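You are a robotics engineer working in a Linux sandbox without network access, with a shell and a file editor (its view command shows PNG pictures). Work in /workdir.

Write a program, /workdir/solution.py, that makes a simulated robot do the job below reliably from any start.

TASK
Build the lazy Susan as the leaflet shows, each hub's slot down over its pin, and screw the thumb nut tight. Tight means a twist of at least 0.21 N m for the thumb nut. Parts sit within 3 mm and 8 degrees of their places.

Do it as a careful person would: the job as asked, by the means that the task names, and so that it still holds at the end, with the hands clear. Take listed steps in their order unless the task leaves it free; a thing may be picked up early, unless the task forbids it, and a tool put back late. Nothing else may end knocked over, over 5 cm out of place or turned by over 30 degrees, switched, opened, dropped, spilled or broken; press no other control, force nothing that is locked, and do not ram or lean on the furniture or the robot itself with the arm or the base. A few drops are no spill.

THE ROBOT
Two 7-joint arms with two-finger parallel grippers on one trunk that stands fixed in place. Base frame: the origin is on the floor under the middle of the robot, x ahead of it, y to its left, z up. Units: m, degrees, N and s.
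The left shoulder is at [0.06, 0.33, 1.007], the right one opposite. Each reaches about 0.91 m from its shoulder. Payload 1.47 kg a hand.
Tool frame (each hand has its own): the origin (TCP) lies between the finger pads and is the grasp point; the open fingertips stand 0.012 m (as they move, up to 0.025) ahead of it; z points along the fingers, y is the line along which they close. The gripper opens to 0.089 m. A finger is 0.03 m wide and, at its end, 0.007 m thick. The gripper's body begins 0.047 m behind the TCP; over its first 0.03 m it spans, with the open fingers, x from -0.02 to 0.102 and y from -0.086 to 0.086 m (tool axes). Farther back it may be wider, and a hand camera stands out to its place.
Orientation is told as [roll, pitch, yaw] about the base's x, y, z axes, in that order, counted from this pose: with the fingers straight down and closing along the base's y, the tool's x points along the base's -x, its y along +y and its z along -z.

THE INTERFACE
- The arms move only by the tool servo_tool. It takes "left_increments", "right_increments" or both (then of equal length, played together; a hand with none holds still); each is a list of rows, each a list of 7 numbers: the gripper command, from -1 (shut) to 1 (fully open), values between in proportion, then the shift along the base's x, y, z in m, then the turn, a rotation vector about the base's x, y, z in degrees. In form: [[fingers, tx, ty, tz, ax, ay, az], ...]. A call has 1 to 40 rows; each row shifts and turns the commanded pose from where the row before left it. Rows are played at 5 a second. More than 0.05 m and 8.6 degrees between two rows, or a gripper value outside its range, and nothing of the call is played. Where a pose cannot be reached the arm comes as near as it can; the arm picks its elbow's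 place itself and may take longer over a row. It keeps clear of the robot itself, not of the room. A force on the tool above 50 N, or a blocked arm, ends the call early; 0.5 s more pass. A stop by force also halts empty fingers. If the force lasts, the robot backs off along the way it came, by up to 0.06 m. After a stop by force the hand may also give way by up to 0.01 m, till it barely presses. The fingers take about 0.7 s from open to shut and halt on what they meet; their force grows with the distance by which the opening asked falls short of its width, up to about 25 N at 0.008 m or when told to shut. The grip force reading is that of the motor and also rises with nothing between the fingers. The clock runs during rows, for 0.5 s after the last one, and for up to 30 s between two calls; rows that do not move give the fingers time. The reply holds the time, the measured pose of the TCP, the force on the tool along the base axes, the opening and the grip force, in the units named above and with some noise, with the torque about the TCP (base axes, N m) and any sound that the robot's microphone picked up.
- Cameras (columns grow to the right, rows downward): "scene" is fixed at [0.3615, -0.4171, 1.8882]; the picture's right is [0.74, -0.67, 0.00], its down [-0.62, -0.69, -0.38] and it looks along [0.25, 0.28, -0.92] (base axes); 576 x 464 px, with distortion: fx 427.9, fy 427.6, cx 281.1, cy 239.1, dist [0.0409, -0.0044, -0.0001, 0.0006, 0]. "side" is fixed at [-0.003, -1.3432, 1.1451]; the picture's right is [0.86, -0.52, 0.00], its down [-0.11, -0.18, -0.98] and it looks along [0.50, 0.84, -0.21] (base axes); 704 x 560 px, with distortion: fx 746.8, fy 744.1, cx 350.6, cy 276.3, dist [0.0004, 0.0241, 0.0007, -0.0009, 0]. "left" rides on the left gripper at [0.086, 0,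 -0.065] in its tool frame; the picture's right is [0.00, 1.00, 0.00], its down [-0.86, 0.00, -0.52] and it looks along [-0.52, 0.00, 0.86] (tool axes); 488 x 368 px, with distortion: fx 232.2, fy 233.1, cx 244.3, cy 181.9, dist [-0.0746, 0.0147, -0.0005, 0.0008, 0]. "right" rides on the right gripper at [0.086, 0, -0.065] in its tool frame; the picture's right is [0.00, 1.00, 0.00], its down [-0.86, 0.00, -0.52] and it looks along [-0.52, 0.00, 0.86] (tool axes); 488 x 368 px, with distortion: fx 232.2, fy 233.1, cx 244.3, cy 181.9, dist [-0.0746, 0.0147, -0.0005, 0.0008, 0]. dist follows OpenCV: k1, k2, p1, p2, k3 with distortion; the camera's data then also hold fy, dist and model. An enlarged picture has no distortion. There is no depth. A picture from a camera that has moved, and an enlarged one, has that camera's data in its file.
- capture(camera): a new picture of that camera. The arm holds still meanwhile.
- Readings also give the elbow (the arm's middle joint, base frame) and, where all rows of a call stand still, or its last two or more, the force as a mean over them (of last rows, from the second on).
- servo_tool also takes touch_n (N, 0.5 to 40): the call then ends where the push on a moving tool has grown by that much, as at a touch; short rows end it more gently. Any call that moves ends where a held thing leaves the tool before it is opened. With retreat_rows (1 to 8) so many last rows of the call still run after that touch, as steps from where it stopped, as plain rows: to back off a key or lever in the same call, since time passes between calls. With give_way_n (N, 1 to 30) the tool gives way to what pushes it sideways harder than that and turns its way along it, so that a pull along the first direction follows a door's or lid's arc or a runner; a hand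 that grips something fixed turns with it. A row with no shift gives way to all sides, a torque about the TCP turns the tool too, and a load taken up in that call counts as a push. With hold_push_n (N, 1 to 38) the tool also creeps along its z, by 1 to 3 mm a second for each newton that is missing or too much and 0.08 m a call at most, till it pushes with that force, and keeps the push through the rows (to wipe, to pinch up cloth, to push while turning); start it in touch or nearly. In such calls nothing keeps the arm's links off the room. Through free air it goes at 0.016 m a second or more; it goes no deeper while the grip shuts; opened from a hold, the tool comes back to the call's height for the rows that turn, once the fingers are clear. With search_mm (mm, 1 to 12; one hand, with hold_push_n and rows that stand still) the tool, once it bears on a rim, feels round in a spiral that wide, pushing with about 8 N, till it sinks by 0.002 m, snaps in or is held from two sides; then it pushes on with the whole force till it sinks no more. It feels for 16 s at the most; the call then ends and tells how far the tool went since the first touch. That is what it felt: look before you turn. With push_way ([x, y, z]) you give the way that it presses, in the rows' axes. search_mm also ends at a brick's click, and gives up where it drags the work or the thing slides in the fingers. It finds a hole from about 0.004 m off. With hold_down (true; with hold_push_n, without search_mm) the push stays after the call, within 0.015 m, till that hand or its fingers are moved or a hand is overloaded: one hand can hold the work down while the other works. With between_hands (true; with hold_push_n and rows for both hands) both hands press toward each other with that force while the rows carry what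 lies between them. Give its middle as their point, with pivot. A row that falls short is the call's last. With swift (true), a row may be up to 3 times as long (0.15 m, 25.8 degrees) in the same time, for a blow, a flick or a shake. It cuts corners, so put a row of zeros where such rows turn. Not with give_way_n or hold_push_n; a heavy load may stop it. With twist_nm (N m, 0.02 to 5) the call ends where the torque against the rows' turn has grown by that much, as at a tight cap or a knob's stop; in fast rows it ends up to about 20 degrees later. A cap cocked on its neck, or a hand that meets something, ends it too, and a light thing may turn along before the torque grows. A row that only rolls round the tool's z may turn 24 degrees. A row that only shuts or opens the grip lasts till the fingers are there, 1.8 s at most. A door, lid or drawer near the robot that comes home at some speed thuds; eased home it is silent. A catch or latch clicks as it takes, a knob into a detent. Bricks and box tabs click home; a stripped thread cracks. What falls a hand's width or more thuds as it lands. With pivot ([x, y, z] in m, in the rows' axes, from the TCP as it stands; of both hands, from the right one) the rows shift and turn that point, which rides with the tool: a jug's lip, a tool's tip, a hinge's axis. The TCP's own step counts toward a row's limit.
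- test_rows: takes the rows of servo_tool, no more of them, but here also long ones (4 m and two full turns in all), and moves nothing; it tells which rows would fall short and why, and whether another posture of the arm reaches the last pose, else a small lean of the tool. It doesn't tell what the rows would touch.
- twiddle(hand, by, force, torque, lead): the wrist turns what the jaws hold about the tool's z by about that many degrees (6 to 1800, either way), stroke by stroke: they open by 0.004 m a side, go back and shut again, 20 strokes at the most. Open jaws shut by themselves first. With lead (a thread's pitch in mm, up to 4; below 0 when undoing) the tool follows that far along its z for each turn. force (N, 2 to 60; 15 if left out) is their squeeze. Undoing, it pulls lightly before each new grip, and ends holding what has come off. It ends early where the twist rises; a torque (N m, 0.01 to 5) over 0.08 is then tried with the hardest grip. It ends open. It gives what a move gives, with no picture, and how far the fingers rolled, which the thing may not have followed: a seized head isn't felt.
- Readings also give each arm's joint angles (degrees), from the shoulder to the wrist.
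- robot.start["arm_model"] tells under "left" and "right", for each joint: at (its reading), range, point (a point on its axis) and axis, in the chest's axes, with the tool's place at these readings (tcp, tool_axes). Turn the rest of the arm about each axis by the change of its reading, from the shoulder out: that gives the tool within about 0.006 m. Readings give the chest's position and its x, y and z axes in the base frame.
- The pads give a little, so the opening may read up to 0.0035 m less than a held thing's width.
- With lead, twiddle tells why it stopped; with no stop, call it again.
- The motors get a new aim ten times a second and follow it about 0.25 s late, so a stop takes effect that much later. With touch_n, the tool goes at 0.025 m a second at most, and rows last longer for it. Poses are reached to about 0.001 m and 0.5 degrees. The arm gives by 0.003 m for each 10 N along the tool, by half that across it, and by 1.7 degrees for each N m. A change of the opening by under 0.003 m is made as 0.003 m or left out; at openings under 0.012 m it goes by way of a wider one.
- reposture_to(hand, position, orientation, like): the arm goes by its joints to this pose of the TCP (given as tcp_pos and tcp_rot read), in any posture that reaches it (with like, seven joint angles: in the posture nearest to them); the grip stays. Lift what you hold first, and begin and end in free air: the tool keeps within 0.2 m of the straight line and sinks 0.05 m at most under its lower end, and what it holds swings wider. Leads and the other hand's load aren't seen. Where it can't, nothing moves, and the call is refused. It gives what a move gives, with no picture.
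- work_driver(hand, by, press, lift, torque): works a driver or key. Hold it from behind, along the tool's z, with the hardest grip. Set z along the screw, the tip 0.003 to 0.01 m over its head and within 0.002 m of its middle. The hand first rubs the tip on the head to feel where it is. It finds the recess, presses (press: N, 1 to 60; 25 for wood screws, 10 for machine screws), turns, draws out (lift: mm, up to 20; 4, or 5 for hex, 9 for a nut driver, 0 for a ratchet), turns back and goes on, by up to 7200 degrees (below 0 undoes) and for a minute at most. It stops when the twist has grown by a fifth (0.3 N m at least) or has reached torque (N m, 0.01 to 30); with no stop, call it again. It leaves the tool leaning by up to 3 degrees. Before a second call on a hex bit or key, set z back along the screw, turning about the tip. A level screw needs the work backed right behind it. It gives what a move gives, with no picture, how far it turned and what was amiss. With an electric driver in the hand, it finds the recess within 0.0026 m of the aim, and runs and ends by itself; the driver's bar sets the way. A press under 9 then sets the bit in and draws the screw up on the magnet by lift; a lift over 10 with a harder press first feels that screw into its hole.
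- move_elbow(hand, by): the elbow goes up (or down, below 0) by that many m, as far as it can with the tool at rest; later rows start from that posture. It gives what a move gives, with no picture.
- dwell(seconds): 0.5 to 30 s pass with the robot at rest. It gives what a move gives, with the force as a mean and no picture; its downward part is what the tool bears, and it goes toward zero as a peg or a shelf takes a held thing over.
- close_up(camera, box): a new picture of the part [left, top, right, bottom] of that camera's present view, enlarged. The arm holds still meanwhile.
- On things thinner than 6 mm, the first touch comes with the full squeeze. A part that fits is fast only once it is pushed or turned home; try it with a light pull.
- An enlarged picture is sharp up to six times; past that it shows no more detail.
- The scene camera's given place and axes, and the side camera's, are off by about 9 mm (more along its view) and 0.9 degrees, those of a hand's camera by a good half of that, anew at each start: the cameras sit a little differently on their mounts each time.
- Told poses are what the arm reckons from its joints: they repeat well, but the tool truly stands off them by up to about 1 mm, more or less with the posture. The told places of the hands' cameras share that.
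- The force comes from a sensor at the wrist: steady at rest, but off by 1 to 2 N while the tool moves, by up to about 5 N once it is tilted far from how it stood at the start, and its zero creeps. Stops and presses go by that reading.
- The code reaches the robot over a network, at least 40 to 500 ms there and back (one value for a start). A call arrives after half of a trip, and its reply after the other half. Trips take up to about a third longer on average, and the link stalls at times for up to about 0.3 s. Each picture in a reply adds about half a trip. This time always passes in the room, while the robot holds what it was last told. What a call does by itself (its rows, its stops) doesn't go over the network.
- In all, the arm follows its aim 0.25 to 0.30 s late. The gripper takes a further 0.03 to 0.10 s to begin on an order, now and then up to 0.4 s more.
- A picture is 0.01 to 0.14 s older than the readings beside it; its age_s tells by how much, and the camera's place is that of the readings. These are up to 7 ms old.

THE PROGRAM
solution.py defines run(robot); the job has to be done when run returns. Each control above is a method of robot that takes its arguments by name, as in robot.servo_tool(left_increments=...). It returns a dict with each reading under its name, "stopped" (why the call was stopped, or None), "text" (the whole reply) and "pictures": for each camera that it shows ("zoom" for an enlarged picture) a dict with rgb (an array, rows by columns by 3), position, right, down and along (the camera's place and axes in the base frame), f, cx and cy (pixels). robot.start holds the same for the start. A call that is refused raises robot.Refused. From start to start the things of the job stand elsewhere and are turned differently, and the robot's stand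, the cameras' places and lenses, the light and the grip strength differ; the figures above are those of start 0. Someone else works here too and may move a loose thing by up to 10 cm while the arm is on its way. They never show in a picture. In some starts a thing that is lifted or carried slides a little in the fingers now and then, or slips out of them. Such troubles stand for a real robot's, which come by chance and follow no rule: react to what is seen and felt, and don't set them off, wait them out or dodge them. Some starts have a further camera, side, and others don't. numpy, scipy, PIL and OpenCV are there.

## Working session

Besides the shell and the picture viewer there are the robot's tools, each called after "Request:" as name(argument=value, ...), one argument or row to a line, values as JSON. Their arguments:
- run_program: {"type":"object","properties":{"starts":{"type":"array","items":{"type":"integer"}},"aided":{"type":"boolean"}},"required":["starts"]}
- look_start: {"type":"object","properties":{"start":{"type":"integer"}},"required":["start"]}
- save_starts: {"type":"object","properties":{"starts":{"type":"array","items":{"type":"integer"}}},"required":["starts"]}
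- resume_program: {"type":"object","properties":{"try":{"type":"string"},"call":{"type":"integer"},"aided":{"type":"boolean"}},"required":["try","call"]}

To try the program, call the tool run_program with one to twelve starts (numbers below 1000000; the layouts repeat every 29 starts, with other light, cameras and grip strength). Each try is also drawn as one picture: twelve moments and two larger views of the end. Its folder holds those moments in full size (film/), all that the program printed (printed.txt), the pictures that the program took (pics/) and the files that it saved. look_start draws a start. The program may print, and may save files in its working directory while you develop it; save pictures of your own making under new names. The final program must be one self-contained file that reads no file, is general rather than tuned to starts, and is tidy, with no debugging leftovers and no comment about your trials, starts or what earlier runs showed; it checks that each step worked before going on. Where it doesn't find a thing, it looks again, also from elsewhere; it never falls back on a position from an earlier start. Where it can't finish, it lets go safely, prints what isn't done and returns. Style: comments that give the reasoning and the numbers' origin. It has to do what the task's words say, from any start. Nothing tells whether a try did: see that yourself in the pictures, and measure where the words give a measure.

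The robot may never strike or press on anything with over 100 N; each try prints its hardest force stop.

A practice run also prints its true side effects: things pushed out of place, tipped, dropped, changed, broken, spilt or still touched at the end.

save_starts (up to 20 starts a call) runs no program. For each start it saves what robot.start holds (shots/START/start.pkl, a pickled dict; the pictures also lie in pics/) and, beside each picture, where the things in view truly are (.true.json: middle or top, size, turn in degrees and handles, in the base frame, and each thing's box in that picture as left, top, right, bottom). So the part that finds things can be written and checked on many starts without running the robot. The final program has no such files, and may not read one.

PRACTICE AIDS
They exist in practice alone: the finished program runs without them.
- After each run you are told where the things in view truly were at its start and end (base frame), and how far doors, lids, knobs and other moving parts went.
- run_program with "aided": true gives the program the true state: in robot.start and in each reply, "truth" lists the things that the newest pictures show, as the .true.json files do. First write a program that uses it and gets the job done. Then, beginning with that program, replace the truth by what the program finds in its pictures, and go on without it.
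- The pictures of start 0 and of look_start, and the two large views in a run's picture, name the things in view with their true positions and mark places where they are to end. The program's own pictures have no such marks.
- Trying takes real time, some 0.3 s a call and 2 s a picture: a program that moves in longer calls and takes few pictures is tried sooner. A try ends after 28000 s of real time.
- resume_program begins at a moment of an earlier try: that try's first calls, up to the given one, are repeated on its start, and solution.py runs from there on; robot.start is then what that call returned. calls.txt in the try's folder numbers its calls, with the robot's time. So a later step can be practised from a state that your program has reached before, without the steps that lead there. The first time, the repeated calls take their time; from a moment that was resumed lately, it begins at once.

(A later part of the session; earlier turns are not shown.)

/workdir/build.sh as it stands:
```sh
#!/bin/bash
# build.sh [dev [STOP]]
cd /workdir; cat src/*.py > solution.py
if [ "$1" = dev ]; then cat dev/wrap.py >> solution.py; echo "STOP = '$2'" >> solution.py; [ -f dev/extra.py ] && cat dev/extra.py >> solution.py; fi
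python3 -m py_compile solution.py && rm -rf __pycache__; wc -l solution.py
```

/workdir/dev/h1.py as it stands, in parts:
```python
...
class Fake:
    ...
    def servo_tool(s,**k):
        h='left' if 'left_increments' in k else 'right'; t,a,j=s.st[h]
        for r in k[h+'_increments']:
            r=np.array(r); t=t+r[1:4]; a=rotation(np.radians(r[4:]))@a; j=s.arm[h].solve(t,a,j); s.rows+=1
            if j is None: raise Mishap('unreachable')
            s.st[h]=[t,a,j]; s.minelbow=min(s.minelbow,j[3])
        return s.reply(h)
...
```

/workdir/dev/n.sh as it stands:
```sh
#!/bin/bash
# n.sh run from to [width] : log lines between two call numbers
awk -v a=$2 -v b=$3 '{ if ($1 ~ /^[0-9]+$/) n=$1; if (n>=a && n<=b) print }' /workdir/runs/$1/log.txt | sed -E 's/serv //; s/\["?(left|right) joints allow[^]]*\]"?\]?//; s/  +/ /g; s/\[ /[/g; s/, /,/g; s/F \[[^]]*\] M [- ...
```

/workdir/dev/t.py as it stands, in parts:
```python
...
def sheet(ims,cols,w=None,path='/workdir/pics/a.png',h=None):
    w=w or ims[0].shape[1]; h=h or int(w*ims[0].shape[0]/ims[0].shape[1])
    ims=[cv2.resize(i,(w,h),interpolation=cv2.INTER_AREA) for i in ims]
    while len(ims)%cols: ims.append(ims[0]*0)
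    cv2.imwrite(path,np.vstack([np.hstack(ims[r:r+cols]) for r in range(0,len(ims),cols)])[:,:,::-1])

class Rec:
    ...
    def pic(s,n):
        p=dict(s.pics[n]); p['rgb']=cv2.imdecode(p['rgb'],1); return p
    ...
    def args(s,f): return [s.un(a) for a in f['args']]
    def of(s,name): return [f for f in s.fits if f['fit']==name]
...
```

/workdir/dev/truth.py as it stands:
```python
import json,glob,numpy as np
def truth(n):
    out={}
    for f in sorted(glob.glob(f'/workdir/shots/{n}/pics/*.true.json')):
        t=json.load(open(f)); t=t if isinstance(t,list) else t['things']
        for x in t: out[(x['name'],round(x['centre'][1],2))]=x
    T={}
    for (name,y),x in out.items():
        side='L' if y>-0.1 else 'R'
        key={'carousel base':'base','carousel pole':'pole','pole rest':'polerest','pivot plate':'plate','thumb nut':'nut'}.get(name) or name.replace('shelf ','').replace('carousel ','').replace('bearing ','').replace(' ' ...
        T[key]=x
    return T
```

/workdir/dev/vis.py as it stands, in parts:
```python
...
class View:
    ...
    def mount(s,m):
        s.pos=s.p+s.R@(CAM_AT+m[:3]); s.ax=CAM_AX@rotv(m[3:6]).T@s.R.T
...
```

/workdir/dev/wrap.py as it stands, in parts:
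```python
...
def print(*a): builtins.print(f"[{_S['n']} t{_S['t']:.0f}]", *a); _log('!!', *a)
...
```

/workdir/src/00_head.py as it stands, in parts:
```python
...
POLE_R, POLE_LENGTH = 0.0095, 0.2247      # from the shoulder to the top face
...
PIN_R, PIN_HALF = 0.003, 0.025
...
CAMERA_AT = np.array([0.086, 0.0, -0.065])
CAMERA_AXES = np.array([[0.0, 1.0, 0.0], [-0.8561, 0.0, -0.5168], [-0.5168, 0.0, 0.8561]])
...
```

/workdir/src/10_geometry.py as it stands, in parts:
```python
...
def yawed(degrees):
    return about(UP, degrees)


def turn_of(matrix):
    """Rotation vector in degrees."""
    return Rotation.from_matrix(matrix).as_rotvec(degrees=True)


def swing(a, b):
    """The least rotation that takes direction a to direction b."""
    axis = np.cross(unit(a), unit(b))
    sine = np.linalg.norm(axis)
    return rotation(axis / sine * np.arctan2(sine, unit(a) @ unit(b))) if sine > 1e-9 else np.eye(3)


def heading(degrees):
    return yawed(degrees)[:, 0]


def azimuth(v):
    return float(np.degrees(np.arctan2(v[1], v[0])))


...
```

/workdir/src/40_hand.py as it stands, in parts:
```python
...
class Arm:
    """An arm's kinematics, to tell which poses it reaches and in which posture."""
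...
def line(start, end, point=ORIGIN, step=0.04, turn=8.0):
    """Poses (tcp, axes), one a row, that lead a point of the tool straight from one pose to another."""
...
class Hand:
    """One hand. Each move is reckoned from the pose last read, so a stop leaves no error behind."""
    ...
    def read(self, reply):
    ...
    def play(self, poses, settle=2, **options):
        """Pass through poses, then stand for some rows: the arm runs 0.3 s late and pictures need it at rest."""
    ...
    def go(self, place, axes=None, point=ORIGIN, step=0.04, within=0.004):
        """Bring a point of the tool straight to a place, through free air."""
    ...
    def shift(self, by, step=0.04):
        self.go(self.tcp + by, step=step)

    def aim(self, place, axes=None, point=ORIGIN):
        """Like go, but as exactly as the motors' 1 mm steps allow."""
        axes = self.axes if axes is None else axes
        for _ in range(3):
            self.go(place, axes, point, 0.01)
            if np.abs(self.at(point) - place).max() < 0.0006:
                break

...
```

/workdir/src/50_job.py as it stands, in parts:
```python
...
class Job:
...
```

```bash
cd /workdir; grep -n "calibrate_on_base" runs/070_start172/log.txt | cut -c1-200; grep -n "locate_pin_at_hole\|!!\|touch" runs/070_start172/log.txt | sed -n '/423/,$p' | head -0; awk '{ if ($1 ~ /^[0-9]+$/) n=$1; if (n>=560 && n<=640) print }' runs/070_start172/log.txt | grep "at_hole\|touch\|!!" | cut -c1-150 | sed -E 's/  +/ /g'; sed -n 1,175p src/20_view.py
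```

```text
24:  ~ calibrate_on_base (V17 V19 V21)  -> ([ 0.0053 -0.0018 -0.0112  0.0093 -0.0005  0.0043 -0.0007] [ 0.7769 -0.108   0.7821] 7.092 0.955)
39:  ~ calibrate_on_base (V26 V30 V34)  -> ([ 0.0096  0.0032 -0.0089 -0.0039  0.0071 -0.0061 -0.0007] [ 0.7775 -0.1095  0.7816] 6.948 0.920)
597 t1014 serv r 9 [ 0.6194 -0.2614 0.777 ] az3 F [0.0, 0.2, -1.0] M -0.03 o 0.0168 [ 21 45 -12 137 5 -61 10] touch 
 ~ locate_pin_at_hole V602 -> ([ 0.7868 -0.1093 0.8019] 4.554 [ 0.7356 -0.1171 0.8018] R[-4.6 90.1 5.4] 0.891)
 ~ locate_pin_at_hole V609 -> ([ 0.7934 -0.1052 0.8019] 4.095 [ 0.7497 -0.1129 0.8022] R[-4.6 90.3 5.1] 0.759)
 ~ locate_pin_at_hole V614 -> ([ 0.7992 -0.1011 0.802 ] 3.907 [ 0.756 -0.1086 0.8014] R[-4.4 90.3 4.9] 0.731)
 ~ locate_pin_at_hole V618 -> ([ 0.8049 -0.0974 0.8019] 3.227 [ 0.7618 -0.1046 0.8016] R[-4.2 90.4 4.8] 0.714)
 ~ locate_pin_at_hole V622 -> ([ 0.81 -0.0936 0.8019] 2.790 [ 0.7673 -0.1007 0.8017] R[-4.7 89.7 4.7] 0.750)
 ~ locate_pin_at_hole V625 -> ([ 0.8146 -0.0904 0.8021] 2.456 [ 0.772 -0.0974 0.8014] R[-4.7 90.4 4.7] 0.571)
 ~ locate_pin_at_hole V630 -> ([ 0.8196 -0.0866 0.8021] 2.331 [ 0.7773 -0.0938 0.8013] R[-4.8 90.3 4.7] 0.464)
!! fit the lower pin: the pin and its hole are not to be seen
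636 t1067 serv r 14 [ 0.6196 -0.2612 0.7768] az3 F [0.3, 0.4, -0.5] M -0.05 o 0.0059 [ 22 46 -13 137 5 -61 11] touch ['stopped in row 12 (right h

# ---------------------------------------------------------------- pictures

def edge_field(image, sigma):
    """Each pixel's edge direction as (cos, sin) of the doubled angle, so that light on dark counts like
    dark on light. Its length nears 1 from a step of some 10 grey levels on, whatever the exposure."""
    smooth = cv2.GaussianBlur(image, (0, 0), sigma)
    gx, gy = (cv2.Sobel(smooth, cv2.CV_32F, dx, 1 - dx, scale=sigma / 8) for dx in (1, 0))
    xx, yy, xy = (gx * gx).mean(2), (gy * gy).mean(2), (gx * gy).mean(2)
    return np.array([xx - yy, 2 * xy]) / (xx + yy + 2.5 ** 2)


Edges = namedtuple("Edges", "pixels across weight visible")


class View:
    """One picture of a hand's camera, with the tool's pose and the fingers' opening at that moment.

    mount is what the camera's given data are off by: shift and turn in tool axes, and focal scale.
    """

    def __init__(self, picture, opening, mount):
        self.image = picture["rgb"].astype(np.float32)
        self.smooth = cv2.GaussianBlur(self.image, (0, 0), 0.8)
        self.size = np.array(self.image.shape[1::-1])
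        self.given_focal = np.array([picture["f"], picture.get("fy", picture["f"])])
        self.centre = np.array([picture["cx"], picture["cy"]]) - 0.5   # given from the first pixel's corner
        self.lens = np.array(picture.get("dist", np.zeros(5)), float)
        u, _, v = np.linalg.svd(np.array([picture["right"], picture["down"], picture["along"]], float))
        self.tool_axes = (u @ v).T @ CAMERA_AXES
        self.tcp = np.array(picture["position"]) - self.tool_axes @ CAMERA_AT
        self.opening = opening
        self.fields = {}
        self.set_mount(mount)
        self.clear = np.pad(np.ones(self.size[::-1] - 6, np.uint8), 3)
        self.hide_finger(self, 1)
        self.hide_finger(self, -1)

    def set_mount(self, mount):
        self.eye = self.tcp + self.tool_axes @ (CAMERA_AT + mount[:3])
        self.axes = CAMERA_AXES @ rotation(mount[3:6]).T @ self.tool_axes.T
        self.focal = self.given_focal * (1 + mount[6])

    def project(self, points):
        q = (np.asarray(points) - self.eye) @ self.axes.T
        depth = np.maximum(q[..., 2], 1e-3)
        x, y = q[..., 0] / depth, q[..., 1] / depth
        k1, k2, p1, p2, k3 = self.lens
        r2 = x * x + y * y
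        k = 1 + r2 * (k1 + r2 * (k2 + r2 * k3))
        bent = [x * k + 2 * p1 * x * y + p2 * (r2 + 2 * x * x), y * k + p1 * (r2 + 2 * y * y) + 2 * p2 * x * y]
        return np.stack(bent, -1) * self.focal + self.centre

    def pixels(self, length, point):
        """How many pixels a length spans at that point."""
        return length * self.focal[0] / max((point - self.eye) @ self.axes[2], 0.01)

    def behind(self, point, z):
        """The place at the height z that is seen where point is."""
        return self.eye + (point - self.eye) * (z - self.eye[2]) / (point[2] - self.eye[2])

    def hide(self, corners):
        """Mark where a convex body is in the picture, so that its edges are not taken for a part's."""
        pixels = np.clip(self.project(corners), -5000, 5000)
        cv2.fillConvexPoly(self.clear, cv2.convexHull(pixels.round().astype(np.int32)), 0)

    def hide_finger(self, owner, side):
        """owner is a view of the hand to which the finger belongs."""
        tip, w = fingertip(owner.opening), owner.opening / 2
        for half, section in FINGER_BLOCKS:
            corners = np.array([[x, side * (w + y), tip + z] for x in (half, -half) for y, z in section])
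            self.hide(corners @ owner.tool_axes.T + owner.tcp)

    def lookup(self, array, pixels):
        index = np.clip(pixels.round(), 0, self.size - 1).astype(int)
        return array[..., index[..., 1], index[..., 0]]

    def colours(self, pixels):
        flat = np.clip(pixels, -9, 9999).astype(np.float32).reshape(len(pixels), -1, 2)
        found = cv2.remap(self.smooth, flat[..., 0], flat[..., 1], cv2.INTER_LINEAR, borderMode=cv2.BORDER_REPLICATE)
        return found.reshape(*pixels.shape[:-1], 3)

    def table_colour(self):
        """Most things are greyer than the brown table, and the tan board is brighter."""
        points = np.stack(np.meshgrid(*np.linspace(AREA[0], AREA[1], 120).T, [TABLE]), -1).reshape(-1, 3)
        rays, pixels = points - self.eye, self.project(points)
        seen = (rays @ self.axes[2] > 0.5 * np.linalg.norm(rays, axis=1)) & (self.lookup(self.clear, pixels) > 0)
        colours = self.colours(pixels[seen]) + 1 if seen.sum() > 20 else self.smooth.reshape(-1, 3) + 1
        redness = colours[:, 0] / colours[:, 2]
        brown = colours[redness >= 0.8 * np.percentile(redness, 80)]
        return np.median(brown[brown.sum(1) <= np.percentile(brown.sum(1), 60)], 0)

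    def trace(self, outline):
        """An outline's pixels, and the unit vectors along it in the picture."""
        pixels = self.project(outline[0])
        along = self.project(outline[0] + 1e-4 * outline[1]) - pixels
        return pixels, along / (np.linalg.norm(along, axis=1)[:, None] + 1e-12)

    def search(self, outline, reach, step):
        """Slide an outline over the picture, by up to reach in steps of step (both in m at its
        distance): the best shift in pixels, and its score, which is near 1 where edges run along
        all that is seen of it and near 0 on mere texture."""
        stride = max(1, round(self.pixels(step, outline[0].mean(0))))
        if stride not in self.fields:
            self.fields[stride] = edge_field(self.image, max(0.8, 0.7 * stride))
        steps = max(1, round(self.pixels(reach, outline[0].mean(0)) / stride))
        shifts = np.mgrid[-steps:steps + 1, -steps:steps + 1].reshape(2, -1).T
        pixels, along = self.trace(outline)
        wanted = np.array([along[:, 1] ** 2 - along[:, 0] ** 2, -2 * along[:, 0] * along[:, 1]])
        moved = pixels + stride * shifts[:, None]
        clear = self.lookup(self.clear, moved)
        scores = ((self.lookup(self.fields[stride], moved) * wanted[:, None]).sum(0) * clear).sum(1)
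        # Of two like matches the nearer one wins.
        scores *= (1 - 0.1 * (shifts ** 2).sum(1) / steps ** 2) / np.maximum(clear.sum(1), 0.6 * len(pixels))
        return stride * shifts[scores.argmax()], scores.max()

    def edges(self, outline, reach, shift=0):
        """For each point of an outline, the nearest clear edge within reach pixels across it."""
        pixels, along = self.trace(outline)
        pixels = pixels + shift
        across = np.c_[along[:, 1], -along[:, 0]]
        offsets = np.arange(-reach - 1.5, reach + 1.51, 0.5)
        patch = (pixels[:, None, None] + offsets[:, None, None] * across[:, None, None]
                 + np.arange(-2, 3)[:, None] * along[:, None, None])
        profile = self.colours(patch).mean(2)
        slope = np.linalg.norm(profile[:, 2:] - profile[:, :-2], axis=2)
        before, here, after, offsets = slope[:, :-2], slope[:, 1:-1], slope[:, 2:], offsets[2:-2]
        merit = ((here >= after) & (here > before)) * np.minimum(here, 25)
        merit = merit * np.exp(-0.5 * (offsets / (0.8 * reach + 0.5)) ** 2)
        best = (np.arange(len(pixels)), merit.argmax(1))
        a, b, c = before[best], here[best], after[best]
        found = pixels + across * (offsets[best[1]] + 0.25 * (a - c) / np.minimum(a - 2 * b + c, -1e-6))[:, None]
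        visible = self.lookup(self.clear, pixels) * self.lookup(self.clear, found)
        return Edges(found, across, visible * (merit[best] > 1.5) * np.minimum(b / 8, 1), visible)


def locate(views, model, starts, spread, reach, step=0.0007, drift=0.0):
    """Adjust a model's numbers till its outlines, model(numbers, view), lie on the edges in all views.

    Of the starts the one is taken whose outlines are best found within reach (m); spread tells how far
    each number may be from it, and drift how far the later views' places may be off against the first's.
    Returns the numbers and, for each outline, the least share of it that has an edge in a view.
    """
    tried = [[view.search(outline, reach, step) for view in views for outline in model(np.array(start, float), view)]
             for start in starts]
    best = int(np.argmax([sum(score for _, score in found) for found in tried]))
    start, n = np.array(starts[best], float), len(spread)
    shifts, change = [shift for shift, _ in tried[best]], np.zeros(n + 3 * (len(views) - 1))

    def outlines(change):
        offsets = np.r_[0, 0, 0, drift * change[n:]].reshape(-1, 3)
        return ((view, placed(outline, offset)) for view, offset in zip(views, offsets)
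                for outline in model(start + change[:n] * spread, view))

    def misfits(change):
        return np.concatenate([((view.project(outline[0]) - e.pixels) * e.across).sum(1)
                               for (view, outline), e in zip(outlines(change), edges)])

    for band in (5, 5, 3, 2, 2):
        edges = [view.edges(outline, band, shift) for (view, outline), shift in zip(outlines(change), shifts)]
        weight = np.concatenate([e.weight for e in edges]) ** 2
        misfit = misfits(change)
        slopes = np.array([(misfits(change + 0.01 * one) - misfit) / 0.01 for one in np.eye(len(change))]).T
        before = change
        # Least squares in which far edges count less and less: some belong to reflections or other
        # things. Neighbouring points err alike, so the start is given the weight of four of them.
        for noise in (20, 5, 2, 1, 1) if np.any(shifts) else [band / 4] * 4:
            trusted = slopes.T * weight / (noise ** 2 + (misfit + slopes @ (change - before)) ** 2)
            prior = 4 / max(noise, 1) ** 2 * np.eye(len(change))
            change = np.linalg.solve(trusted @ slopes + prior, trusted @ (slopes @ before - misfit))
        shifts = np.zeros((len(shifts), 2))
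    fits = np.split((np.abs(misfits(change)) < 1.5) & (weight > 0.06), np.cumsum([len(e.weight) for e in edges])[:-1])
    shares = [fit.sum() / max(e.visible.sum(), 0.5 * len(fit)) for fit, e in zip(fits, edges)]
    return start + change[:n] * spread, np.reshape(shares, (len(views), -1)).min(0)
```

```bash
cd /workdir; cat > dev/extra.py <<'EOF'

def _exp(robot):
    job = Job.__new__(Job)
    robot.start['pictures'] = _PICS
    l, r = Hand(robot, 'left'), Hand(robot, 'right')
    l.order = 0
    l.mount = np.array([0.0096, 0.0032, -0.0089, -0.0039, 0.0071, -0.0061, -0.0007]); r.mount = np.array([0.0053, -0.0018, -0.0112, 0.0093, -0.0005, 0.0043, -0.0007])
    mouth = np.array([0.7693, -0.1109, 0.8017])
    def show(tag):
        for h in (l, r):
            rep = robot.close_up(camera=h.side, box=_box(h, mouth, 0.015))
            for t in rep.get('truth', []):
                if 'pin' in t['name'] and 'rest' not in t['name'] or 'pole' in t['name'] and 'rest' not in t['name']: print(tag, h.side, t['name'], t['centre'], t['yaw'], t['tilt'])
    show('before')
    for i in range(5):
        l.play([(l.tcp + 0.0015 * heading(7), l.axes)], 3)
        print(l.tcp, l.force)
    show('after')

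def _box(self, place, half):
    camera = _PICS[self.side]
    size = np.array([488, 368])
    q = CAMERA_AXES @ (self.axes.T @ (place - self.tcp) - CAMERA_AT - self.mount[:3])
    reach = size * min(half * camera["f"] / q[2] / size[1], 0.45)
    middle = np.clip(camera["f"] * q[:2] / q[2] + [camera["cx"], camera["cy"]], reach, size - reach)
    return np.r_[middle - reach, middle + reach].tolist()
_PICS = {s: dict(f=232.2, cx=244.3, cy=181.9, rgb=np.zeros((368, 488, 3))) for s in ('left', 'right')}
def _ai(self, start, side): self.shoulder = np.array([0.06, 0.33 if side == 'left' else -0.33, 1.007])
Arm.__init__ = _ai
_run = _exp
EOF
./build.sh dev ""
```

```text
2207 solution.py
```

Request:
resume_program(
  try="070_start172",
  call=100,
  aided=true,
)

```text
start 172: the program ran to its end; ended at 197 s after 9 calls; force stops 0; side effects: carousel pin is still touched; picture: runs/071_start172/film.png
truly, at the start (base frame, m): carousel base middle [0.776, -0.109, 0.761], turned -83.0 degrees; carousel pole middle [0.576, -0.129, 0.759], turned -4.0 degrees; shelf pin middle [0.709, 0.059, 0.757], turned -83.0 degrees; shelf hub middle [0.578, 0.117, 0.751], turned -92.0 degrees; bearing ring middle [0.589, 0.197, 0.744], turned -86.0 degrees; carousel shelf middle [0.771, 0.244, 0.755], turned -84.0 degrees; shelf collar middle [0.595, 0.256, 0.747], turned -89.0 degrees; shelf pin middle [0.636, -0.262, 0.757], turned -87.0 degrees; shelf hub middle [0.581, -0.333, 0.751], turned -90.0 degrees; bearing ring middle [0.57, -0.401, 0.744], turned -115.0 degrees; carousel shelf middle [0.765, -0.441, 0.755], turned -84.0 degrees; shelf collar middle [0.573, -0.461, 0.747], turned -92.0 degrees; pivot plate middle [0.56, 0.362, 0.746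], turned -97.0 degrees; thumb nut middle [0.545, -0.523, 0.747], turned -98.0 degrees; pole rest middle [0.577, -0.129, 0.749], turned -94.0 degrees; pin rest middle [0.636, -0.262, 0.748], turned -87.0 degrees
truly, at the end (base frame, m): carousel base middle [0.777, -0.109, 0.761], turned -83.0 degrees; carousel pole middle [0.777, -0.109, 0.892], turned 97.0 degrees; shelf pin middle [0.748, -0.113, 0.801], turned -83.0 degrees; shelf hub middle [0.578, 0.117, 0.751], turned -92.0 degrees; bearing ring middle [0.589, 0.197, 0.744], turned -86.0 degrees; carousel shelf middle [0.771, 0.244, 0.755], turned -84.0 degrees; shelf collar middle [0.595, 0.256, 0.747], turned -89.0 degrees; shelf pin middle [0.636, -0.262, 0.757], turned -87.0 degrees; shelf hub middle [0.581, -0.333, 0.751], turned -90.0 degrees; bearing ring middle [0.57, -0.401, 0.744], turned -115.0 degrees; carousel shelf middle [0.765, -0.441, 0.755], turned -84.0 degrees; shelf collar middle [0.573, -0.461, 0.747], turned -92.0 degrees; pivot plate middle [0.56, 0.362, 0.746], turned -97.0 degrees; thumb nut middle [0.545, -0.523, 0.747], turned -98.0 degrees; pin rest middle [0.636, -0.262, 0.748], turned -87.0 degrees; pole rest middle [0.577, -0.129, 0.749], turned -94.0 degrees
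[1 t0] before left carousel pole [0.777, -0.109, 0.892] 97.0 0
[1 t0] before left shelf pin [0.74, -0.115, 0.802] -83.0 90
[1 t0] before left shelf pin [0.636, -0.262, 0.757] -87.0 90
[2 t0] before right carousel pole [0.777, -0.109, 0.892] 97.0 0
[2 t0] before right shelf pin [0.74, -0.115, 0.802] -83.0 90
[2 t0] before right shelf pin [0.636, -0.262, 0.757] -87.0 90
[3 t189] [ 0.7239 -0.1006  0.8153] [ 0.6 -0.2  0.2]
[4 t190] [ 0.7248 -0.1004  0.8152] [ 0.7 -0.3  0. ]
[5 t192] [ 0.7272 -0.1007  0.8154] [ 0.4 -0.1  0.3]
[6 t194] [ 0.7277 -0.1002  0.8152] [0.3 0.2 0.4]
[7 t196] [ 0.7293 -0.1002  0.8155] [-2.5  0.3  2.6]
[8 t196] after left carousel pole [0.781, -0.111, 0.893] 97.0 3
[8 t196] after left shelf pin [0.747, -0.114, 0.802] -83.0 91
[8 t196] after left shelf pin [0.636, -0.262, 0.757] -87.0 90
[9 t196] after right carousel pole [0.781, -0.111, 0.893] 97.0 3
[9 t196] after right shelf pin [0.747, -0.114, 0.802] -83.0 91
[9 t196] after right shelf pin [0.636, -0.262, 0.757] -87.0 90
calls 9 time 196 cpu 0
```

```bash
cd /workdir/dev; cat > v4.py <<'EOF'
from t import *
R=Rec('071_start172')
sheet([R.pic(n)['rgb'] for n in sorted(R.pics)],2,w=700,h=528)
EOF
python3 v4.py
```

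```text
(no output)
```

View /workdir/pics/a.png

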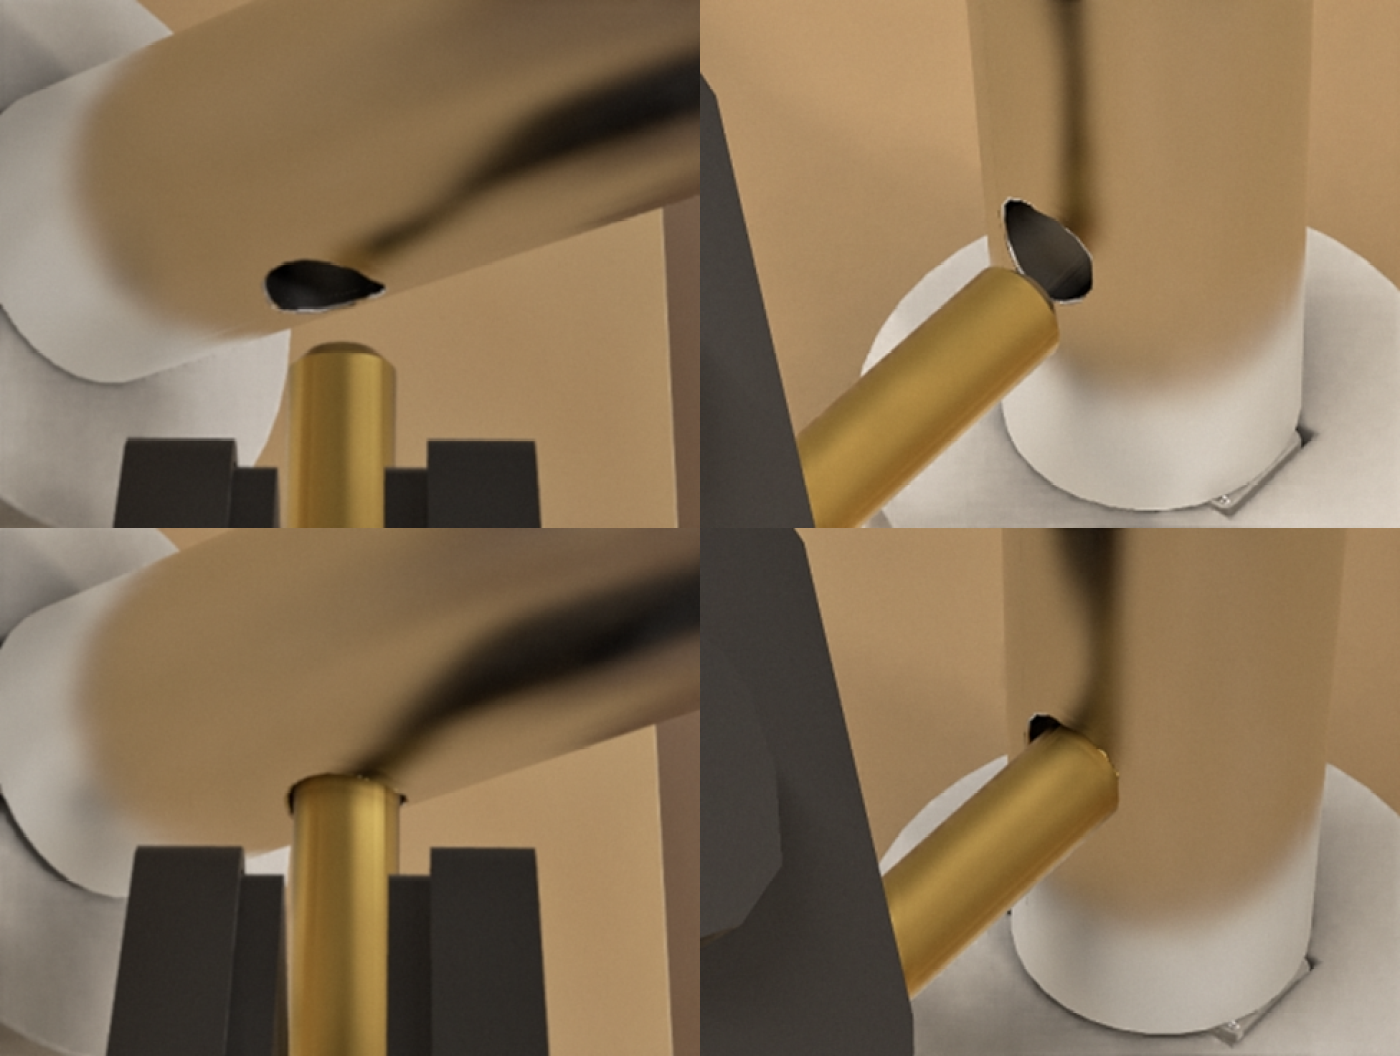

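```bash
cd /workdir; python3 - <<'EOF'
s=open('dev/extra.py').read()
a=s.index("    def show(tag)"); b=s.index("def _box")
s=s[:a]+'''    def step(d, n=3):
        rep = robot.servo_tool(left_increments=[[-1, *d, 0, 0, 0]] + [[-1, 0, 0, 0, 0, 0, 0]] * n); l.read(rep)
        return rep
    step([-0.008, 0, 0]); t0 = l.tcp.copy(); a0 = l.axes.copy(); c = np.zeros(3); out = []
    for d in [[0, 0.0003, 0]] * 9 + [[0, -0.0003, 0]] * 12 + [[0, 0, 0.0003]] * 6 + [[0, 0, -0.0003]] * 6:
        rep = step(d); c += d
        builtins.print((1000 * c).round(1), (1000 * (l.tcp - t0)).round(1), turn_of(l.axes @ a0.T).round(1), rep['left_joint angles'])
    builtins.print(rep['text'])

'''+s[b:]
open('dev/extra.py','w').write(s)
EOF
./build.sh dev ""
```

```text
2205 solution.py
```

Request:
resume_program(
  try="070_start172",
  call=100,
)

```text
start 172: the program ran to its end; ended at 243 s after 34 calls; force stops 0; side effects: carousel pin is still touched; picture: runs/072_start172/film.png
truly, at the start (base frame, m): carousel base middle [0.776, -0.109, 0.761], turned -83.0 degrees; carousel pole middle [0.576, -0.129, 0.759], turned -4.0 degrees; shelf pin middle [0.709, 0.059, 0.757], turned -83.0 degrees; shelf hub middle [0.578, 0.117, 0.751], turned -92.0 degrees; bearing ring middle [0.589, 0.197, 0.744], turned -86.0 degrees; carousel shelf middle [0.771, 0.244, 0.755], turned -84.0 degrees; shelf collar middle [0.595, 0.256, 0.747], turned -89.0 degrees; shelf pin middle [0.636, -0.262, 0.757], turned -87.0 degrees; shelf hub middle [0.581, -0.333, 0.751], turned -90.0 degrees; bearing ring middle [0.57, -0.401, 0.744], turned -115.0 degrees; carousel shelf middle [0.765, -0.441, 0.755], turned -84.0 degrees; shelf collar middle [0.573, -0.461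, 0.747], turned -92.0 degrees; pivot plate middle [0.56, 0.362, 0.746], turned -97.0 degrees; thumb nut middle [0.545, -0.523, 0.747], turned -98.0 degrees; pole rest middle [0.577, -0.129, 0.749], turned -94.0 degrees; pin rest middle [0.636, -0.262, 0.748], turned -87.0 degrees
truly, at the end (base frame, m): carousel base middle [0.776, -0.109, 0.761], turned -83.0 degrees; carousel pole middle [0.777, -0.109, 0.892], turned 97.0 degrees; shelf pin middle [0.731, -0.116, 0.801], turned -83.0 degrees; shelf hub middle [0.578, 0.117, 0.751], turned -92.0 degrees; bearing ring middle [0.589, 0.197, 0.744], turned -86.0 degrees; carousel shelf middle [0.771, 0.244, 0.755], turned -84.0 degrees; shelf collar middle [0.595, 0.256, 0.747], turned -89.0 degrees; shelf pin middle [0.636, -0.262, 0.757], turned -87.0 degrees; shelf hub middle [0.581, -0.333, 0.751], turned -90.0 degrees; bearing ring middle [0.57, -0.401, 0.744], turned -115.0 degrees; carousel shelf middle [0.765, -0.441, 0.755], turned -84.0 degrees; shelf collar middle [0.573, -0.461, 0.747], turned -92.0 degrees; pivot plate middle [0.56, 0.362, 0.746], turned -97.0 degrees; thumb nut middle [0.545, -0.523, 0.747], turned -98.0 degrees; pin rest middle [0.636, -0.262, 0.748], turned -87.0 degrees; pole rest middle [0.577, -0.129, 0.749], turned -94.0 degrees
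. ] [-0.5  1.  -0.2] [0. 0. 0.] [42.2, 69.4, 2.9, 74.6, 40.5, -42.0, 27.9]
[0.  0.6 0. ] [-0.1  0.1 -0.3] [0. 0. 0.] [42.4, 69.6, 2.8, 74.2, 40.8, -41.8, 27.7]
[0.  0.3 0. ] [-0.1  0.1 -0.2] [0. 0. 0.] [42.4, 69.6, 2.8, 74.2, 40.8, -41.8, 27.7]
[0. 0. 0.] [-0.1  0.1 -0.2] [0. 0. 0.] [42.4, 69.6, 2.8, 74.2, 40.8, -41.8, 27.7]
[ 0.  -0.3  0. ] [-0.1  0.1 -0.2] [0. 0. 0.] [42.4, 69.6, 2.8, 74.2, 40.8, -41.8, 27.7]
[ 0.  -0.6  0. ] [ 0.3 -0.6 -0.3] [0. 0. 0.] [42.5, 69.7, 2.7, 73.8, 41.1, -41.6, 27.5]
[ 0.  -0.9  0. ] [ 0.3 -0.6 -0.3] [0. 0. 0.] [42.5, 69.7, 2.7, 73.8, 41.1, -41.6, 27.5]
[ 0.  -0.9  0.3] [ 0.3 -0.6 -0.3] [0. 0. 0.] [42.5, 69.7, 2.7, 73.8, 41.1, -41.6, 27.5]
[ 0.  -0.9  0.6] [ 0.3 -0.6 -0.3] [0. 0. 0.] [42.5, 69.7, 2.7, 73.8, 41.1, -41.6, 27.5]
[ 0.  -0.9  0.9] [-0.6 -1.   0.5] [0. 0. 0.] [42.5, 69.5, 2.7, 74.1, 41.1, -41.7, 27.4]
[ 0.  -0.9  1.2] [-0.5 -1.   0.6] [0. 0. 0.] [42.5, 69.5, 2.7, 74.1, 41.1, -41.7, 27.4]
[ 0.  -0.9  1.5] [-0.6 -1.   0.6] [0. 0. 0.] [42.5, 69.5, 2.7, 74.1, 41.1, -41.7, 27.4]
[ 0.  -0.9  1.8] [-0.5 -1.1  1.6] [0. 0. 0.] [42.5, 69.3, 2.7, 74.2, 41.2, -41.7, 27.4]
[ 0.  -0.9  1.5] [-0.5 -1.1  1.6] [0. 0. 0.] [42.5, 69.3, 2.7, 74.2, 41.2, -41.7, 27.4]
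[ 0.  -0.9  1.2] [-0.4 -1.2  0.7] [0. 0. 0.] [42.5, 69.5, 2.7, 74.1, 41.1, -41.7, 27.4]
[ 0.  -0.9  0.9] [-0.4 -1.2  0.7] [0. 0. 0.] [42.5, 69.5, 2.7, 74.1, 41.1, -41.7, 27.4]
[ 0.  -0.9  0.6] [-0.4 -1.2  0.7] [0. 0. 0.] [42.5, 69.5, 2.7, 74.1, 41.1, -41.7, 27.4]
[ 0.  -0.9  0.3] [-0.7 -1.1 -0.3] [0. 0. 0.] [42.5, 69.7, 2.7, 74.0, 41.1, -41.7, 27.5]
[ 0.  -0.9  0. ] [-0.7 -1.1 -0.3] [0. 0. 0.] [42.5, 69.7, 2.7, 74.0, 41.1, -41.7, 27.5]
time: 243.0
left_tcp_pos: [0.714, -0.102, 0.8149]
left_tcp_rot: [67.2, 33.8, -120.1]
left_ft_force: [0.6, -0.2, 0.2]
left_mean force: [0.66, -0.17, 0.18]
left_moment: [0.02, 0.08, -0.02]
left_opening: 0.0059
left_grasp_force: 26.7
left_joint angles: [42.5, 69.7, 2.7, 74.0, 41.1, -41.7, 27.5]
left_elbow: [0.2739, 0.1299, 1.0601]
right_tcp_pos: [0.7, -0.1945, 0.8154]
right_tcp_rot: [-0.2, 61.7, -135.1]
right_ft_force: [-0.1, 0.7, -0.7]
right_mean force: [0.17, 0.59, -0.55]
right_moment: [0.02, -0.08, -0.07]
right_opening: 0.0888
right_grasp_force: 0.1
right_joint angles: [-17.4, 54.0, 11.9, 99.5, -74.6, -41.3, 26.4]
right_elbow: [0.318, -0.399, 1.1379]
left joints allow a turn about the tool's z of: [360.0, -240.0]
chest position: [0.0001, -0.0001, 1.0071]
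chest axes: [[1.0, 0.0, 0.0], [0.0, 1.0, 0.0], [0.0, 0.0, 1.0]]
calls 34 time 243 cpu 0
```

```bash
cd /workdir; head -16 runs/072_start172/printed.txt
```

```text
[0.  0.3 0. ] [ 0.   0.  -0.1] [0. 0. 0.] [42.4, 69.5, 2.8, 74.2, 40.8, -41.8, 27.7]
[0.  0.6 0. ] [ 0.   0.  -0.1] [0. 0. 0.] [42.4, 69.5, 2.8, 74.2, 40.8, -41.8, 27.7]
[0.  0.9 0. ] [ 0.   0.  -0.1] [0. 0. 0.] [42.4, 69.5, 2.8, 74.2, 40.8, -41.8, 27.7]
[0.  1.2 0. ] [-0.3  0.9  0. ] [0. 0. 0.] [42.2, 69.4, 2.9, 74.6, 40.5, -41.9, 27.9]
[0.  1.5 0. ] [-0.3  0.9 -0.1] [0. 0. 0.] [42.2, 69.4, 2.9, 74.6, 40.5, -41.9, 27.9]
[0.  1.8 0. ] [-0.3  0.9 -0.1] [0. 0. 0.] [42.2, 69.4, 2.9, 74.6, 40.5, -41.9, 27.9]
[0.  2.1 0. ] [-0.8  1.8  0. ] [0. 0. 0.] [42.1, 69.2, 3.0, 75.0, 40.3, -42.1, 28.1]
[0.  2.4 0. ] [ 0.2  2.3 -0.3] [0. 0. 0.] [42.0, 69.3, 2.9, 74.8, 40.2, -42.0, 28.1]
[0.  2.7 0. ] [ 0.1  2.3 -0.3] [0. 0. 0.] [42.0, 69.3, 2.9, 74.8, 40.2, -42.0, 28.1]
[0.  2.4 0. ] [ 0.1  2.3 -0.3] [0. 0. 0.] [42.0, 69.3, 2.9, 74.8, 40.2, -42.0, 28.1]
[0.  2.1 0. ] [ 0.1  2.3 -0.3] [0. 0. 0.] [42.0, 69.3, 2.9, 74.8, 40.2, -42.0, 28.1]
[0.  1.8 0. ] [ 0.1  2.3 -0.3] [0. 0. 0.] [42.0, 69.3, 2.9, 74.8, 40.2, -42.0, 28.1]
[0.  1.5 0. ] [-0.6  1.  -0.3] [0. 0. 0.] [42.2, 69.4, 2.9, 74.6, 40.5, -42.0, 27.9]
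[0.  1.2 0. ] [-0.6  1.  -0.2] [0. 0. 0.] [42.2, 69.4, 2.9, 74.6, 40.5, -42.0, 27.9]
[0.  0.9 0. ] [-0.5  1.  -0.2] [0. 0. 0.] [42.2, 69.4, 2.9, 74.6, 40.5, -42.0, 27.9]
[0.  0.6 0. ] [-0.1  0.1 -0.3] [0. 0. 0.] [42.4, 69.6, 2.8, 74.2, 40.8, -41.8, 27.7]
```

```bash
cd /workdir; python3 - <<'EOF'
s=open('dev/extra.py').read()
a=s.index("    def step(d, n=3)"); b=s.index("def _box")
s=s[:a]+'''    l.shift(np.array([-0.03, 0, 0.0])); t0 = l.tcp.copy(); a0 = l.axes.copy(); rng = np.random.default_rng(1)
    def new(h, place, axes, run):
        errs = []
        for _ in range(3):
            goal = place, axes
            h.play(line(h.pose, (place - run * heading(azimuth(axes[:, 2])), axes), step=0.01) + [goal])
            errs.append((1000 * (h.tcp - place)).round(1))
            if np.abs(h.tcp - place).max() < 0.0004: break
        return errs
    def push(h):
        start = h.tcp.copy(); e = []
        for d in (0.004, 0.002):
            h.play(line(h.pose, (h.tcp + d * heading(7), h.axes), step=0.002), touch_n=4); e.append(h.tcp.copy())
        return e[0]
    for mode in ('old', 0.003):
        for i in range(8):
            goal = t0 + rng.uniform(-0.002, 0.002, 3)
            if mode == 'old': l.aim(goal, a0); errs = [(1000 * (l.tcp - goal)).round(1)]
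            else: errs = new(l, goal, a0, mode)
            p = push(l)
            builtins.print(mode, *errs, '->', (1000 * (p - goal - 0.004 * heading(7)) @ yawed(7)).round(1)[1:])
            l.go(t0 - 0.001 * heading(7), a0)

'''+s[b:]
open('dev/extra.py','w').write(s)
EOF
./build.sh dev ""
```

```text
2219 solution.py
```

Request:
resume_program(
  try="070_start172",
  call=100,
)

```text
start 172: the program ran to its end; ended at 313 s after 79 calls; force stops 0; side effects: carousel pin is still touched; picture: runs/073_start172/film.png
truly, at the start (base frame, m): carousel base middle [0.776, -0.109, 0.761], turned -83.0 degrees; carousel pole middle [0.576, -0.129, 0.759], turned -4.0 degrees; shelf pin middle [0.709, 0.059, 0.757], turned -83.0 degrees; shelf hub middle [0.578, 0.117, 0.751], turned -92.0 degrees; bearing ring middle [0.589, 0.197, 0.744], turned -86.0 degrees; carousel shelf middle [0.771, 0.244, 0.755], turned -84.0 degrees; shelf collar middle [0.595, 0.256, 0.747], turned -89.0 degrees; shelf pin middle [0.636, -0.262, 0.757], turned -87.0 degrees; shelf hub middle [0.581, -0.333, 0.751], turned -90.0 degrees; bearing ring middle [0.57, -0.401, 0.744], turned -115.0 degrees; carousel shelf middle [0.765, -0.441, 0.755], turned -84.0 degrees; shelf collar middle [0.573, -0.461, 0.747], turned -92.0 degrees; pivot plate middle [0.56, 0.362, 0.746], turned -97.0 degrees; thumb nut middle [0.545, -0.523, 0.747], turned -98.0 degrees; pole rest middle [0.577, -0.129, 0.749], turned -94.0 degrees; pin rest middle [0.636, -0.262, 0.748], turned -87.0 degrees
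truly, at the end (base frame, m): carousel base middle [0.776, -0.109, 0.761], turned -83.0 degrees; carousel pole middle [0.777, -0.109, 0.892], turned 97.0 degrees; shelf pin middle [0.708, -0.115, 0.802], turned -83.0 degrees; shelf hub middle [0.578, 0.117, 0.751], turned -92.0 degrees; bearing ring middle [0.589, 0.197, 0.744], turned -86.0 degrees; carousel shelf middle [0.771, 0.244, 0.755], turned -84.0 degrees; shelf collar middle [0.595, 0.256, 0.747], turned -89.0 degrees; shelf pin middle [0.636, -0.262, 0.757], turned -87.0 degrees; shelf hub middle [0.581, -0.333, 0.751], turned -90.0 degrees; bearing ring middle [0.57, -0.401, 0.744], turned -115.0 degrees; carousel shelf middle [0.765, -0.441, 0.755], turned -84.0 degrees; shelf collar middle [0.573, -0.461, 0.747], turned -92.0 degrees; pivot plate middle [0.56, 0.362, 0.746], turned -97.0 degrees; thumb nut middle [0.545, -0.523, 0.747], turned -98.0 degrees; pin rest middle [0.636, -0.262, 0.748], turned -87.0 degrees; pole rest middle [0.577, -0.129, 0.749], turned -94.0 degrees
old [0.5 0.5 0.5] -> [0.1 0.5]
old [ 0.2 -0.5 -0.6] -> [ 0.3 -0.7]
old [-0.5 -0.2  0.1] -> [-0.8  0.5]
old [-0.4 -0.3 -0.2] -> [-0.3  0.3]
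old [0.3 0.  0.2] -> [-0.2  0.3]
old [0.4 0.6 0.4] -> [-0.   0.4]
old [ 0.5 -0.   0.2] -> [-0.2  0.2]
old [ 0.3 -0.3  0.1] -> [-0.6  0.1]
0.003 [-0.   0.3  0.3] -> [-0.  -0.1]
0.003 [-0.1  0.3  0.4] [-0.5  0.2  0.3] [ 0.8 -0.7  0.3] -> [ 0.  -0.7]
0.003 [-0.4  0.2  0.9] [ 0.8  0.  -0.2] [-0.1 -0.2 -0.2] -> [-0.5 -0.1]
0.003 [-0.1 -0.3  0.1] -> [-0.2  0.2]
0.003 [ 0.1  0.6 -0.4] [-0.6 -0.5 -0.2] [ 0.  -0.   0.1] -> [ 0.6 -0. ]
0.003 [-0.5  0.3 -0.2] [ 0.4 -0.1 -0.2] -> [-0.2 -0. ]
0.003 [-0.4  0.1 -0.3] -> [-0.2  0. ]
0.003 [-0.3  0.6 -0.3] [ 0.3 -0.  -0.4] [0.3 0.1 0.4] -> [-0.2 -0. ]
calls 79 time 313 cpu 1
```

```bash
cd /workdir/dev; cat > v5.py <<'EOF'
from t import *
R=Rec('070_start172'); yaw=6.949
for f in R.of('locate_pin_at_hole')[:8]:
    own=R.args(f)[0]; hole,_,middle,axes,share=f['out']
    tip=own.tool_axes.T@(middle+PIN_HALF*axes[:,2]-own.tcp)
    A=swing(axes[:,2],heading(yaw))@own.tool_axes
    print(f['n'],'tcp',own.tcp,'goal',hole-(POLE_R+0.004)*heading(yaw)-A@tip,'turn',turn_of(A@own.tool_axes.T).round(1),'tip',tip)
EOF
python3 v5.py; cd ..; dev/n.sh 070_start172 455 512 150
```

```text
91 tcp [ 0.7112 -0.1029  0.8138] goal [ 0.7228 -0.1005  0.8146] turn [-0.   0.  -0.3] tip [0.003  0.0003 0.0455]
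98 tcp [ 0.7243 -0.101   0.8145] goal [ 0.7228 -0.1007  0.8147] turn [ 0.  -0.1  0.3] tip [0.0029 0.     0.0456]
105 tcp [ 0.7229 -0.1019  0.8136] goal [ 0.7228 -0.1008  0.8146] turn [ 0.  -0.2 -0. ] tip [0.003  0.0001 0.0456]
112 tcp [ 0.7228 -0.1018  0.8134] goal [ 0.7231 -0.101   0.8145] turn [ 0.  -0.1 -0.1] tip [0.003  0.0001 0.0456]
119 tcp [ 0.7234 -0.103   0.8132] goal [ 0.723  -0.1014  0.8143] turn [-0.1  0.5 -0.4] tip [0.0032 0.0001 0.0454]
127 tcp [ 0.7232 -0.1028  0.8126] goal [ 0.7237 -0.1009  0.8146] turn [-0.1  0.6 -0.6] tip [0.0035 0.0002 0.0452]
135 tcp [ 0.7237 -0.1029  0.8131] goal [ 0.7242 -0.1007  0.8146] turn [-0.1  0.9 -1.1] tip [0.0041 0.0002 0.0449]
143 tcp [ 0.7239 -0.1022  0.8134] goal [ 0.7248 -0.1007  0.8148] turn [-0.1  1.2 -1.7] tip [0.005  0.0001 0.0442]
455 t684 l 5 [0.7298 -0.1019 0.8144] az-16 o 0.0059 [76 96 -73 60 152 1 -12] 
456 t686 l 2 [0.7298 -0.1019 0.8145] az-16 o 0.0059 [76 96 -73 60 152 1 -12] 
457 t687 l 3 [0.7318 -0.1034 0.8134] az-16 o 0.0059 [75 96 -73 59 152 1 -12] 
 ~ moved 2.2 in 2
 ~ locate_pin_at_hole V459 -> ([0.7876 -0.1121 0.8013] 7.624 [0.7512 -0.1179 0.8002] R[-44. 80.5 -33.7] 0.821)
461 t690 l 3 [0.7295 -0.1023 0.8148] az-16 o 0.0059 [76 96 -73 60 152 1 -12] 
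462 t692 l 2 [0.7296 -0.1022 0.8148] az-16 o 0.0059 [76 96 -73 60 152 1 -12] 
463 t693 l 3 [0.7312 -0.1039 0.8137] az-16 o 0.0059 [75 96 -73 59 152 0 -12] 
464 t695 l 11 [0.7365 -0.1033 0.8141] az-16 o 0.0059 [74 96 -72 57 150 0 -11] touch ['stop 5 (left hand): the force on the tool changed by as much as 
465 t696 l 3 [0.7308 -0.1038 0.8132] az-16 o 0.0059 [75 96 -73 59 152 1 -11] 
 ~ moved 2.0 in 2
 ~ locate_pin_at_hole V467 -> ([0.7879 -0.112 0.8012] 7.764 [0.7503 -0.1182 0.8001] R[-44. 80.5 -33.7] 0.855)
469 t700 l 3 [0.7299 -0.1025 0.8144] az-17 o 0.0059 [76 97 -74 61 153 2 -12] 
470 t701 l 2 [0.73 -0.1024 0.8144] az-17 o 0.0059 [76 97 -74 61 153 2 -12] 
471 t702 l 3 [0.7313 -0.1032 0.8133] az-16 o 0.0059 [75 96 -73 59 152 1 -11] 
472 t704 l 11 [0.7371 -0.1027 0.8139] az-16 o 0.0059 [73 96 -73 57 150 0 -11] touch ['stop 5 (left hand): the force on the tool changed by as much as 
473 t706 l 3 [0.73 -0.1043 0.8136] az-16 o 0.0059 [75 96 -73 59 152 1 -11] 
 ~ moved 2.1 in 2
 ~ locate_pin_at_hole V475 -> ([0.7886 -0.1123 0.8013] 7.765 [0.7498 -0.1185 0.8004] R[-44. 80.3 -33.6] 0.927)
477 t709 l 3 [0.7307 -0.1025 0.8137] az-17 o 0.0059 [76 97 -74 60 153 2 -11] 
478 t710 l 2 [0.7307 -0.1025 0.8137] az-17 o 0.0059 [76 97 -74 60 153 2 -11] 
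479 t712 l 3 [0.7324 -0.1038 0.8139] az-17 o 0.0059 [75 96 -72 59 150 1 -11] 
480 t715 l 10 [0.7476 -0.1013 0.8143] az-16 o 0.0059 [70 96 -70 53 147 -1 -10] touch ['stop 10 (left hand): the force on the tool changed by as much a
481 t716 l 3 [0.7475 -0.1015 0.8144] az-16 o 0.0182 [70 95 -70 53 147 -1 -10] 
482 t718 l 4 [0.7076 -0.1062 0.8146] az-16 o 0.0182 [81 96 -74 66 153 2 -11] 
483 t722 l 14 [0.5503 0.3194 0.8895] az-1 o 0.0182 [103 99 -85 155 149 62 -64] 
484 t727 repo l 0 [0.5499 0.3191 0.8893] az-2 o 0.0182 [2 14 -1 159 -1 -54 0] 
485 t731 l 11 [0.7407 0.027 0.8201] az-50 o 0.0888 [-18 71 43 84 -76 -14 15] 
486 t733 r 7 [0.6885 -0.1211 0.8096] az7 o 0.0495 [22 46 5 116 26 -46 -13] 
 ~ moved 2.7 in 2
 ~ locate_pin_in_hole (V487 V489) -> ([0.7769 -0.1099 0.8017] [0.7576 -0.1127 0.8003] R[-7. 84.3 7.8] 0.000)
 ~ locate_pin_in_hole (V487 V489) -> ([0.7769 -0.1099 0.8017] [0.7576 -0.1127 0.8003] R[-7. 84.3 7.8] 0.000)
 ~ locate_pin_in_hole (V487 V489) -> ([0.7776 -0.1116 0.8017] [0.7658 -0.1132 0.801 ] R[-9.1 83.7 10.1] 0.091)
 ~ locate_pin_in_hole (V487 V489) -> ([0.7778 -0.1099 0.8014] [0.7685 -0.111 0.801 ] R[-12.2 85.5 13.1] 0.000)
 ~ locate_pin_in_hole (V487 V489) -> ([0.7774 -0.1085 0.8015] [0.7892 -0.1044 0.8012] R[-10.9 89.2 11. ] 0.000)
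490 t738 l 3 [0.739 0.0267 0.8362] az-50 o 0.0888 [-20 70 45 86 -76 -12 15] 
491 t739 l 2 [0.7391 0.0268 0.8361] az-50 o 0.0888 [-20 70 45 86 -76 -12 15] 
492 t740 r 3 [0.6872 -0.1213 0.8241] az7 o 0.0495 [23 44 5 118 27 -44 -14] 
 ~ moved 2.4 in 2
 ~ locate_pin_in_hole (V493 V495) -> ([0.7779 -0.1102 0.8017] [0.759 -0.113 0.8005] R[-7.4 85. 8.1] 0.000)
 ~ locate_pin_in_hole (V493 V495) -> ([0.7779 -0.1102 0.8017] [0.759 -0.113 0.8005] R[-7.4 85. 8.1] 0.000)
 ~ locate_pin_in_hole (V493 V495) -> ([0.7787 -0.1116 0.8019] [0.7659 -0.1135 0.8011] R[-8.9 83.7 9.8] 0.091)
 ~ locate_pin_in_hole (V493 V495) -> ([0.7776 -0.1102 0.8014] [0.7682 -0.1113 0.801 ] R[-12.5 86. 13.2] 0.062)
 ~ locate_pin_in_hole (V493 V495) -> ([0.7775 -0.1088 0.8014] [0.7923 -0.1053 0.8008] R[-8.5 90.3 8.4] 0.000)
!! fit the lower pin: the pin is not to be seen in its hole
496 t746 r 11 [0.5495 -0.4408 0.8913] az-13 o 0.0495 [-8 15 -5 157 -1 -52 2] 
497 t750 l 9 [0.5196 0.1415 0.8912] az-20 o 0.0 [21 11 5 158 7 -45 -2] 
 ~ moved 1.9 in 2
500 t753 l 7 [0.5488 0.32 0.8918] az-1 o 0.0 [6 13 -6 160 -1 -52 2] 
501 t754 l 2 [0.5488 0.3203 0.8919] az-1 o 0.0 [6 13 -6 160 -1 -52 2] 
502 t758 r 11 [0.6962 -0.1345 0.9002] az17 o 0.0 [12 31 7 123 5 -34 -6] 
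 ~ map 503 shelf(0.770,0.243;0.73)
504 t764 r 3 [0.7183 -0.1259 0.8906] az17 o 0.0 [12 35 7 118 4 -33 -7] 
 ~ map 505 
506 t772 r 7 [0.5214 -0.1336 0.8905] az23 o 0.0 [13 15 11 157 3 -52 -4] 
 ~ map 507 hub(0.581,-0.332;0.99) hub(0.577,0.117;0.98) pin(0.636,-0.262;0.89) pin(0.816,-0.108;0.54) shelf(0.770,0.243;0.98)
508 t779 r 8 [0.7469 -0.159 0.8473] az37 o 0.0201 [-19 52 25 101 -54 -26 12] 
 ~ map 509 
!! fit the lower pin: the pin is not where it was seen
510 t788 r 11 [0.549 -0.4409 0.8899] az-12 o 0.0201 [-11 15 -2 157 -1 -52 1] 
```

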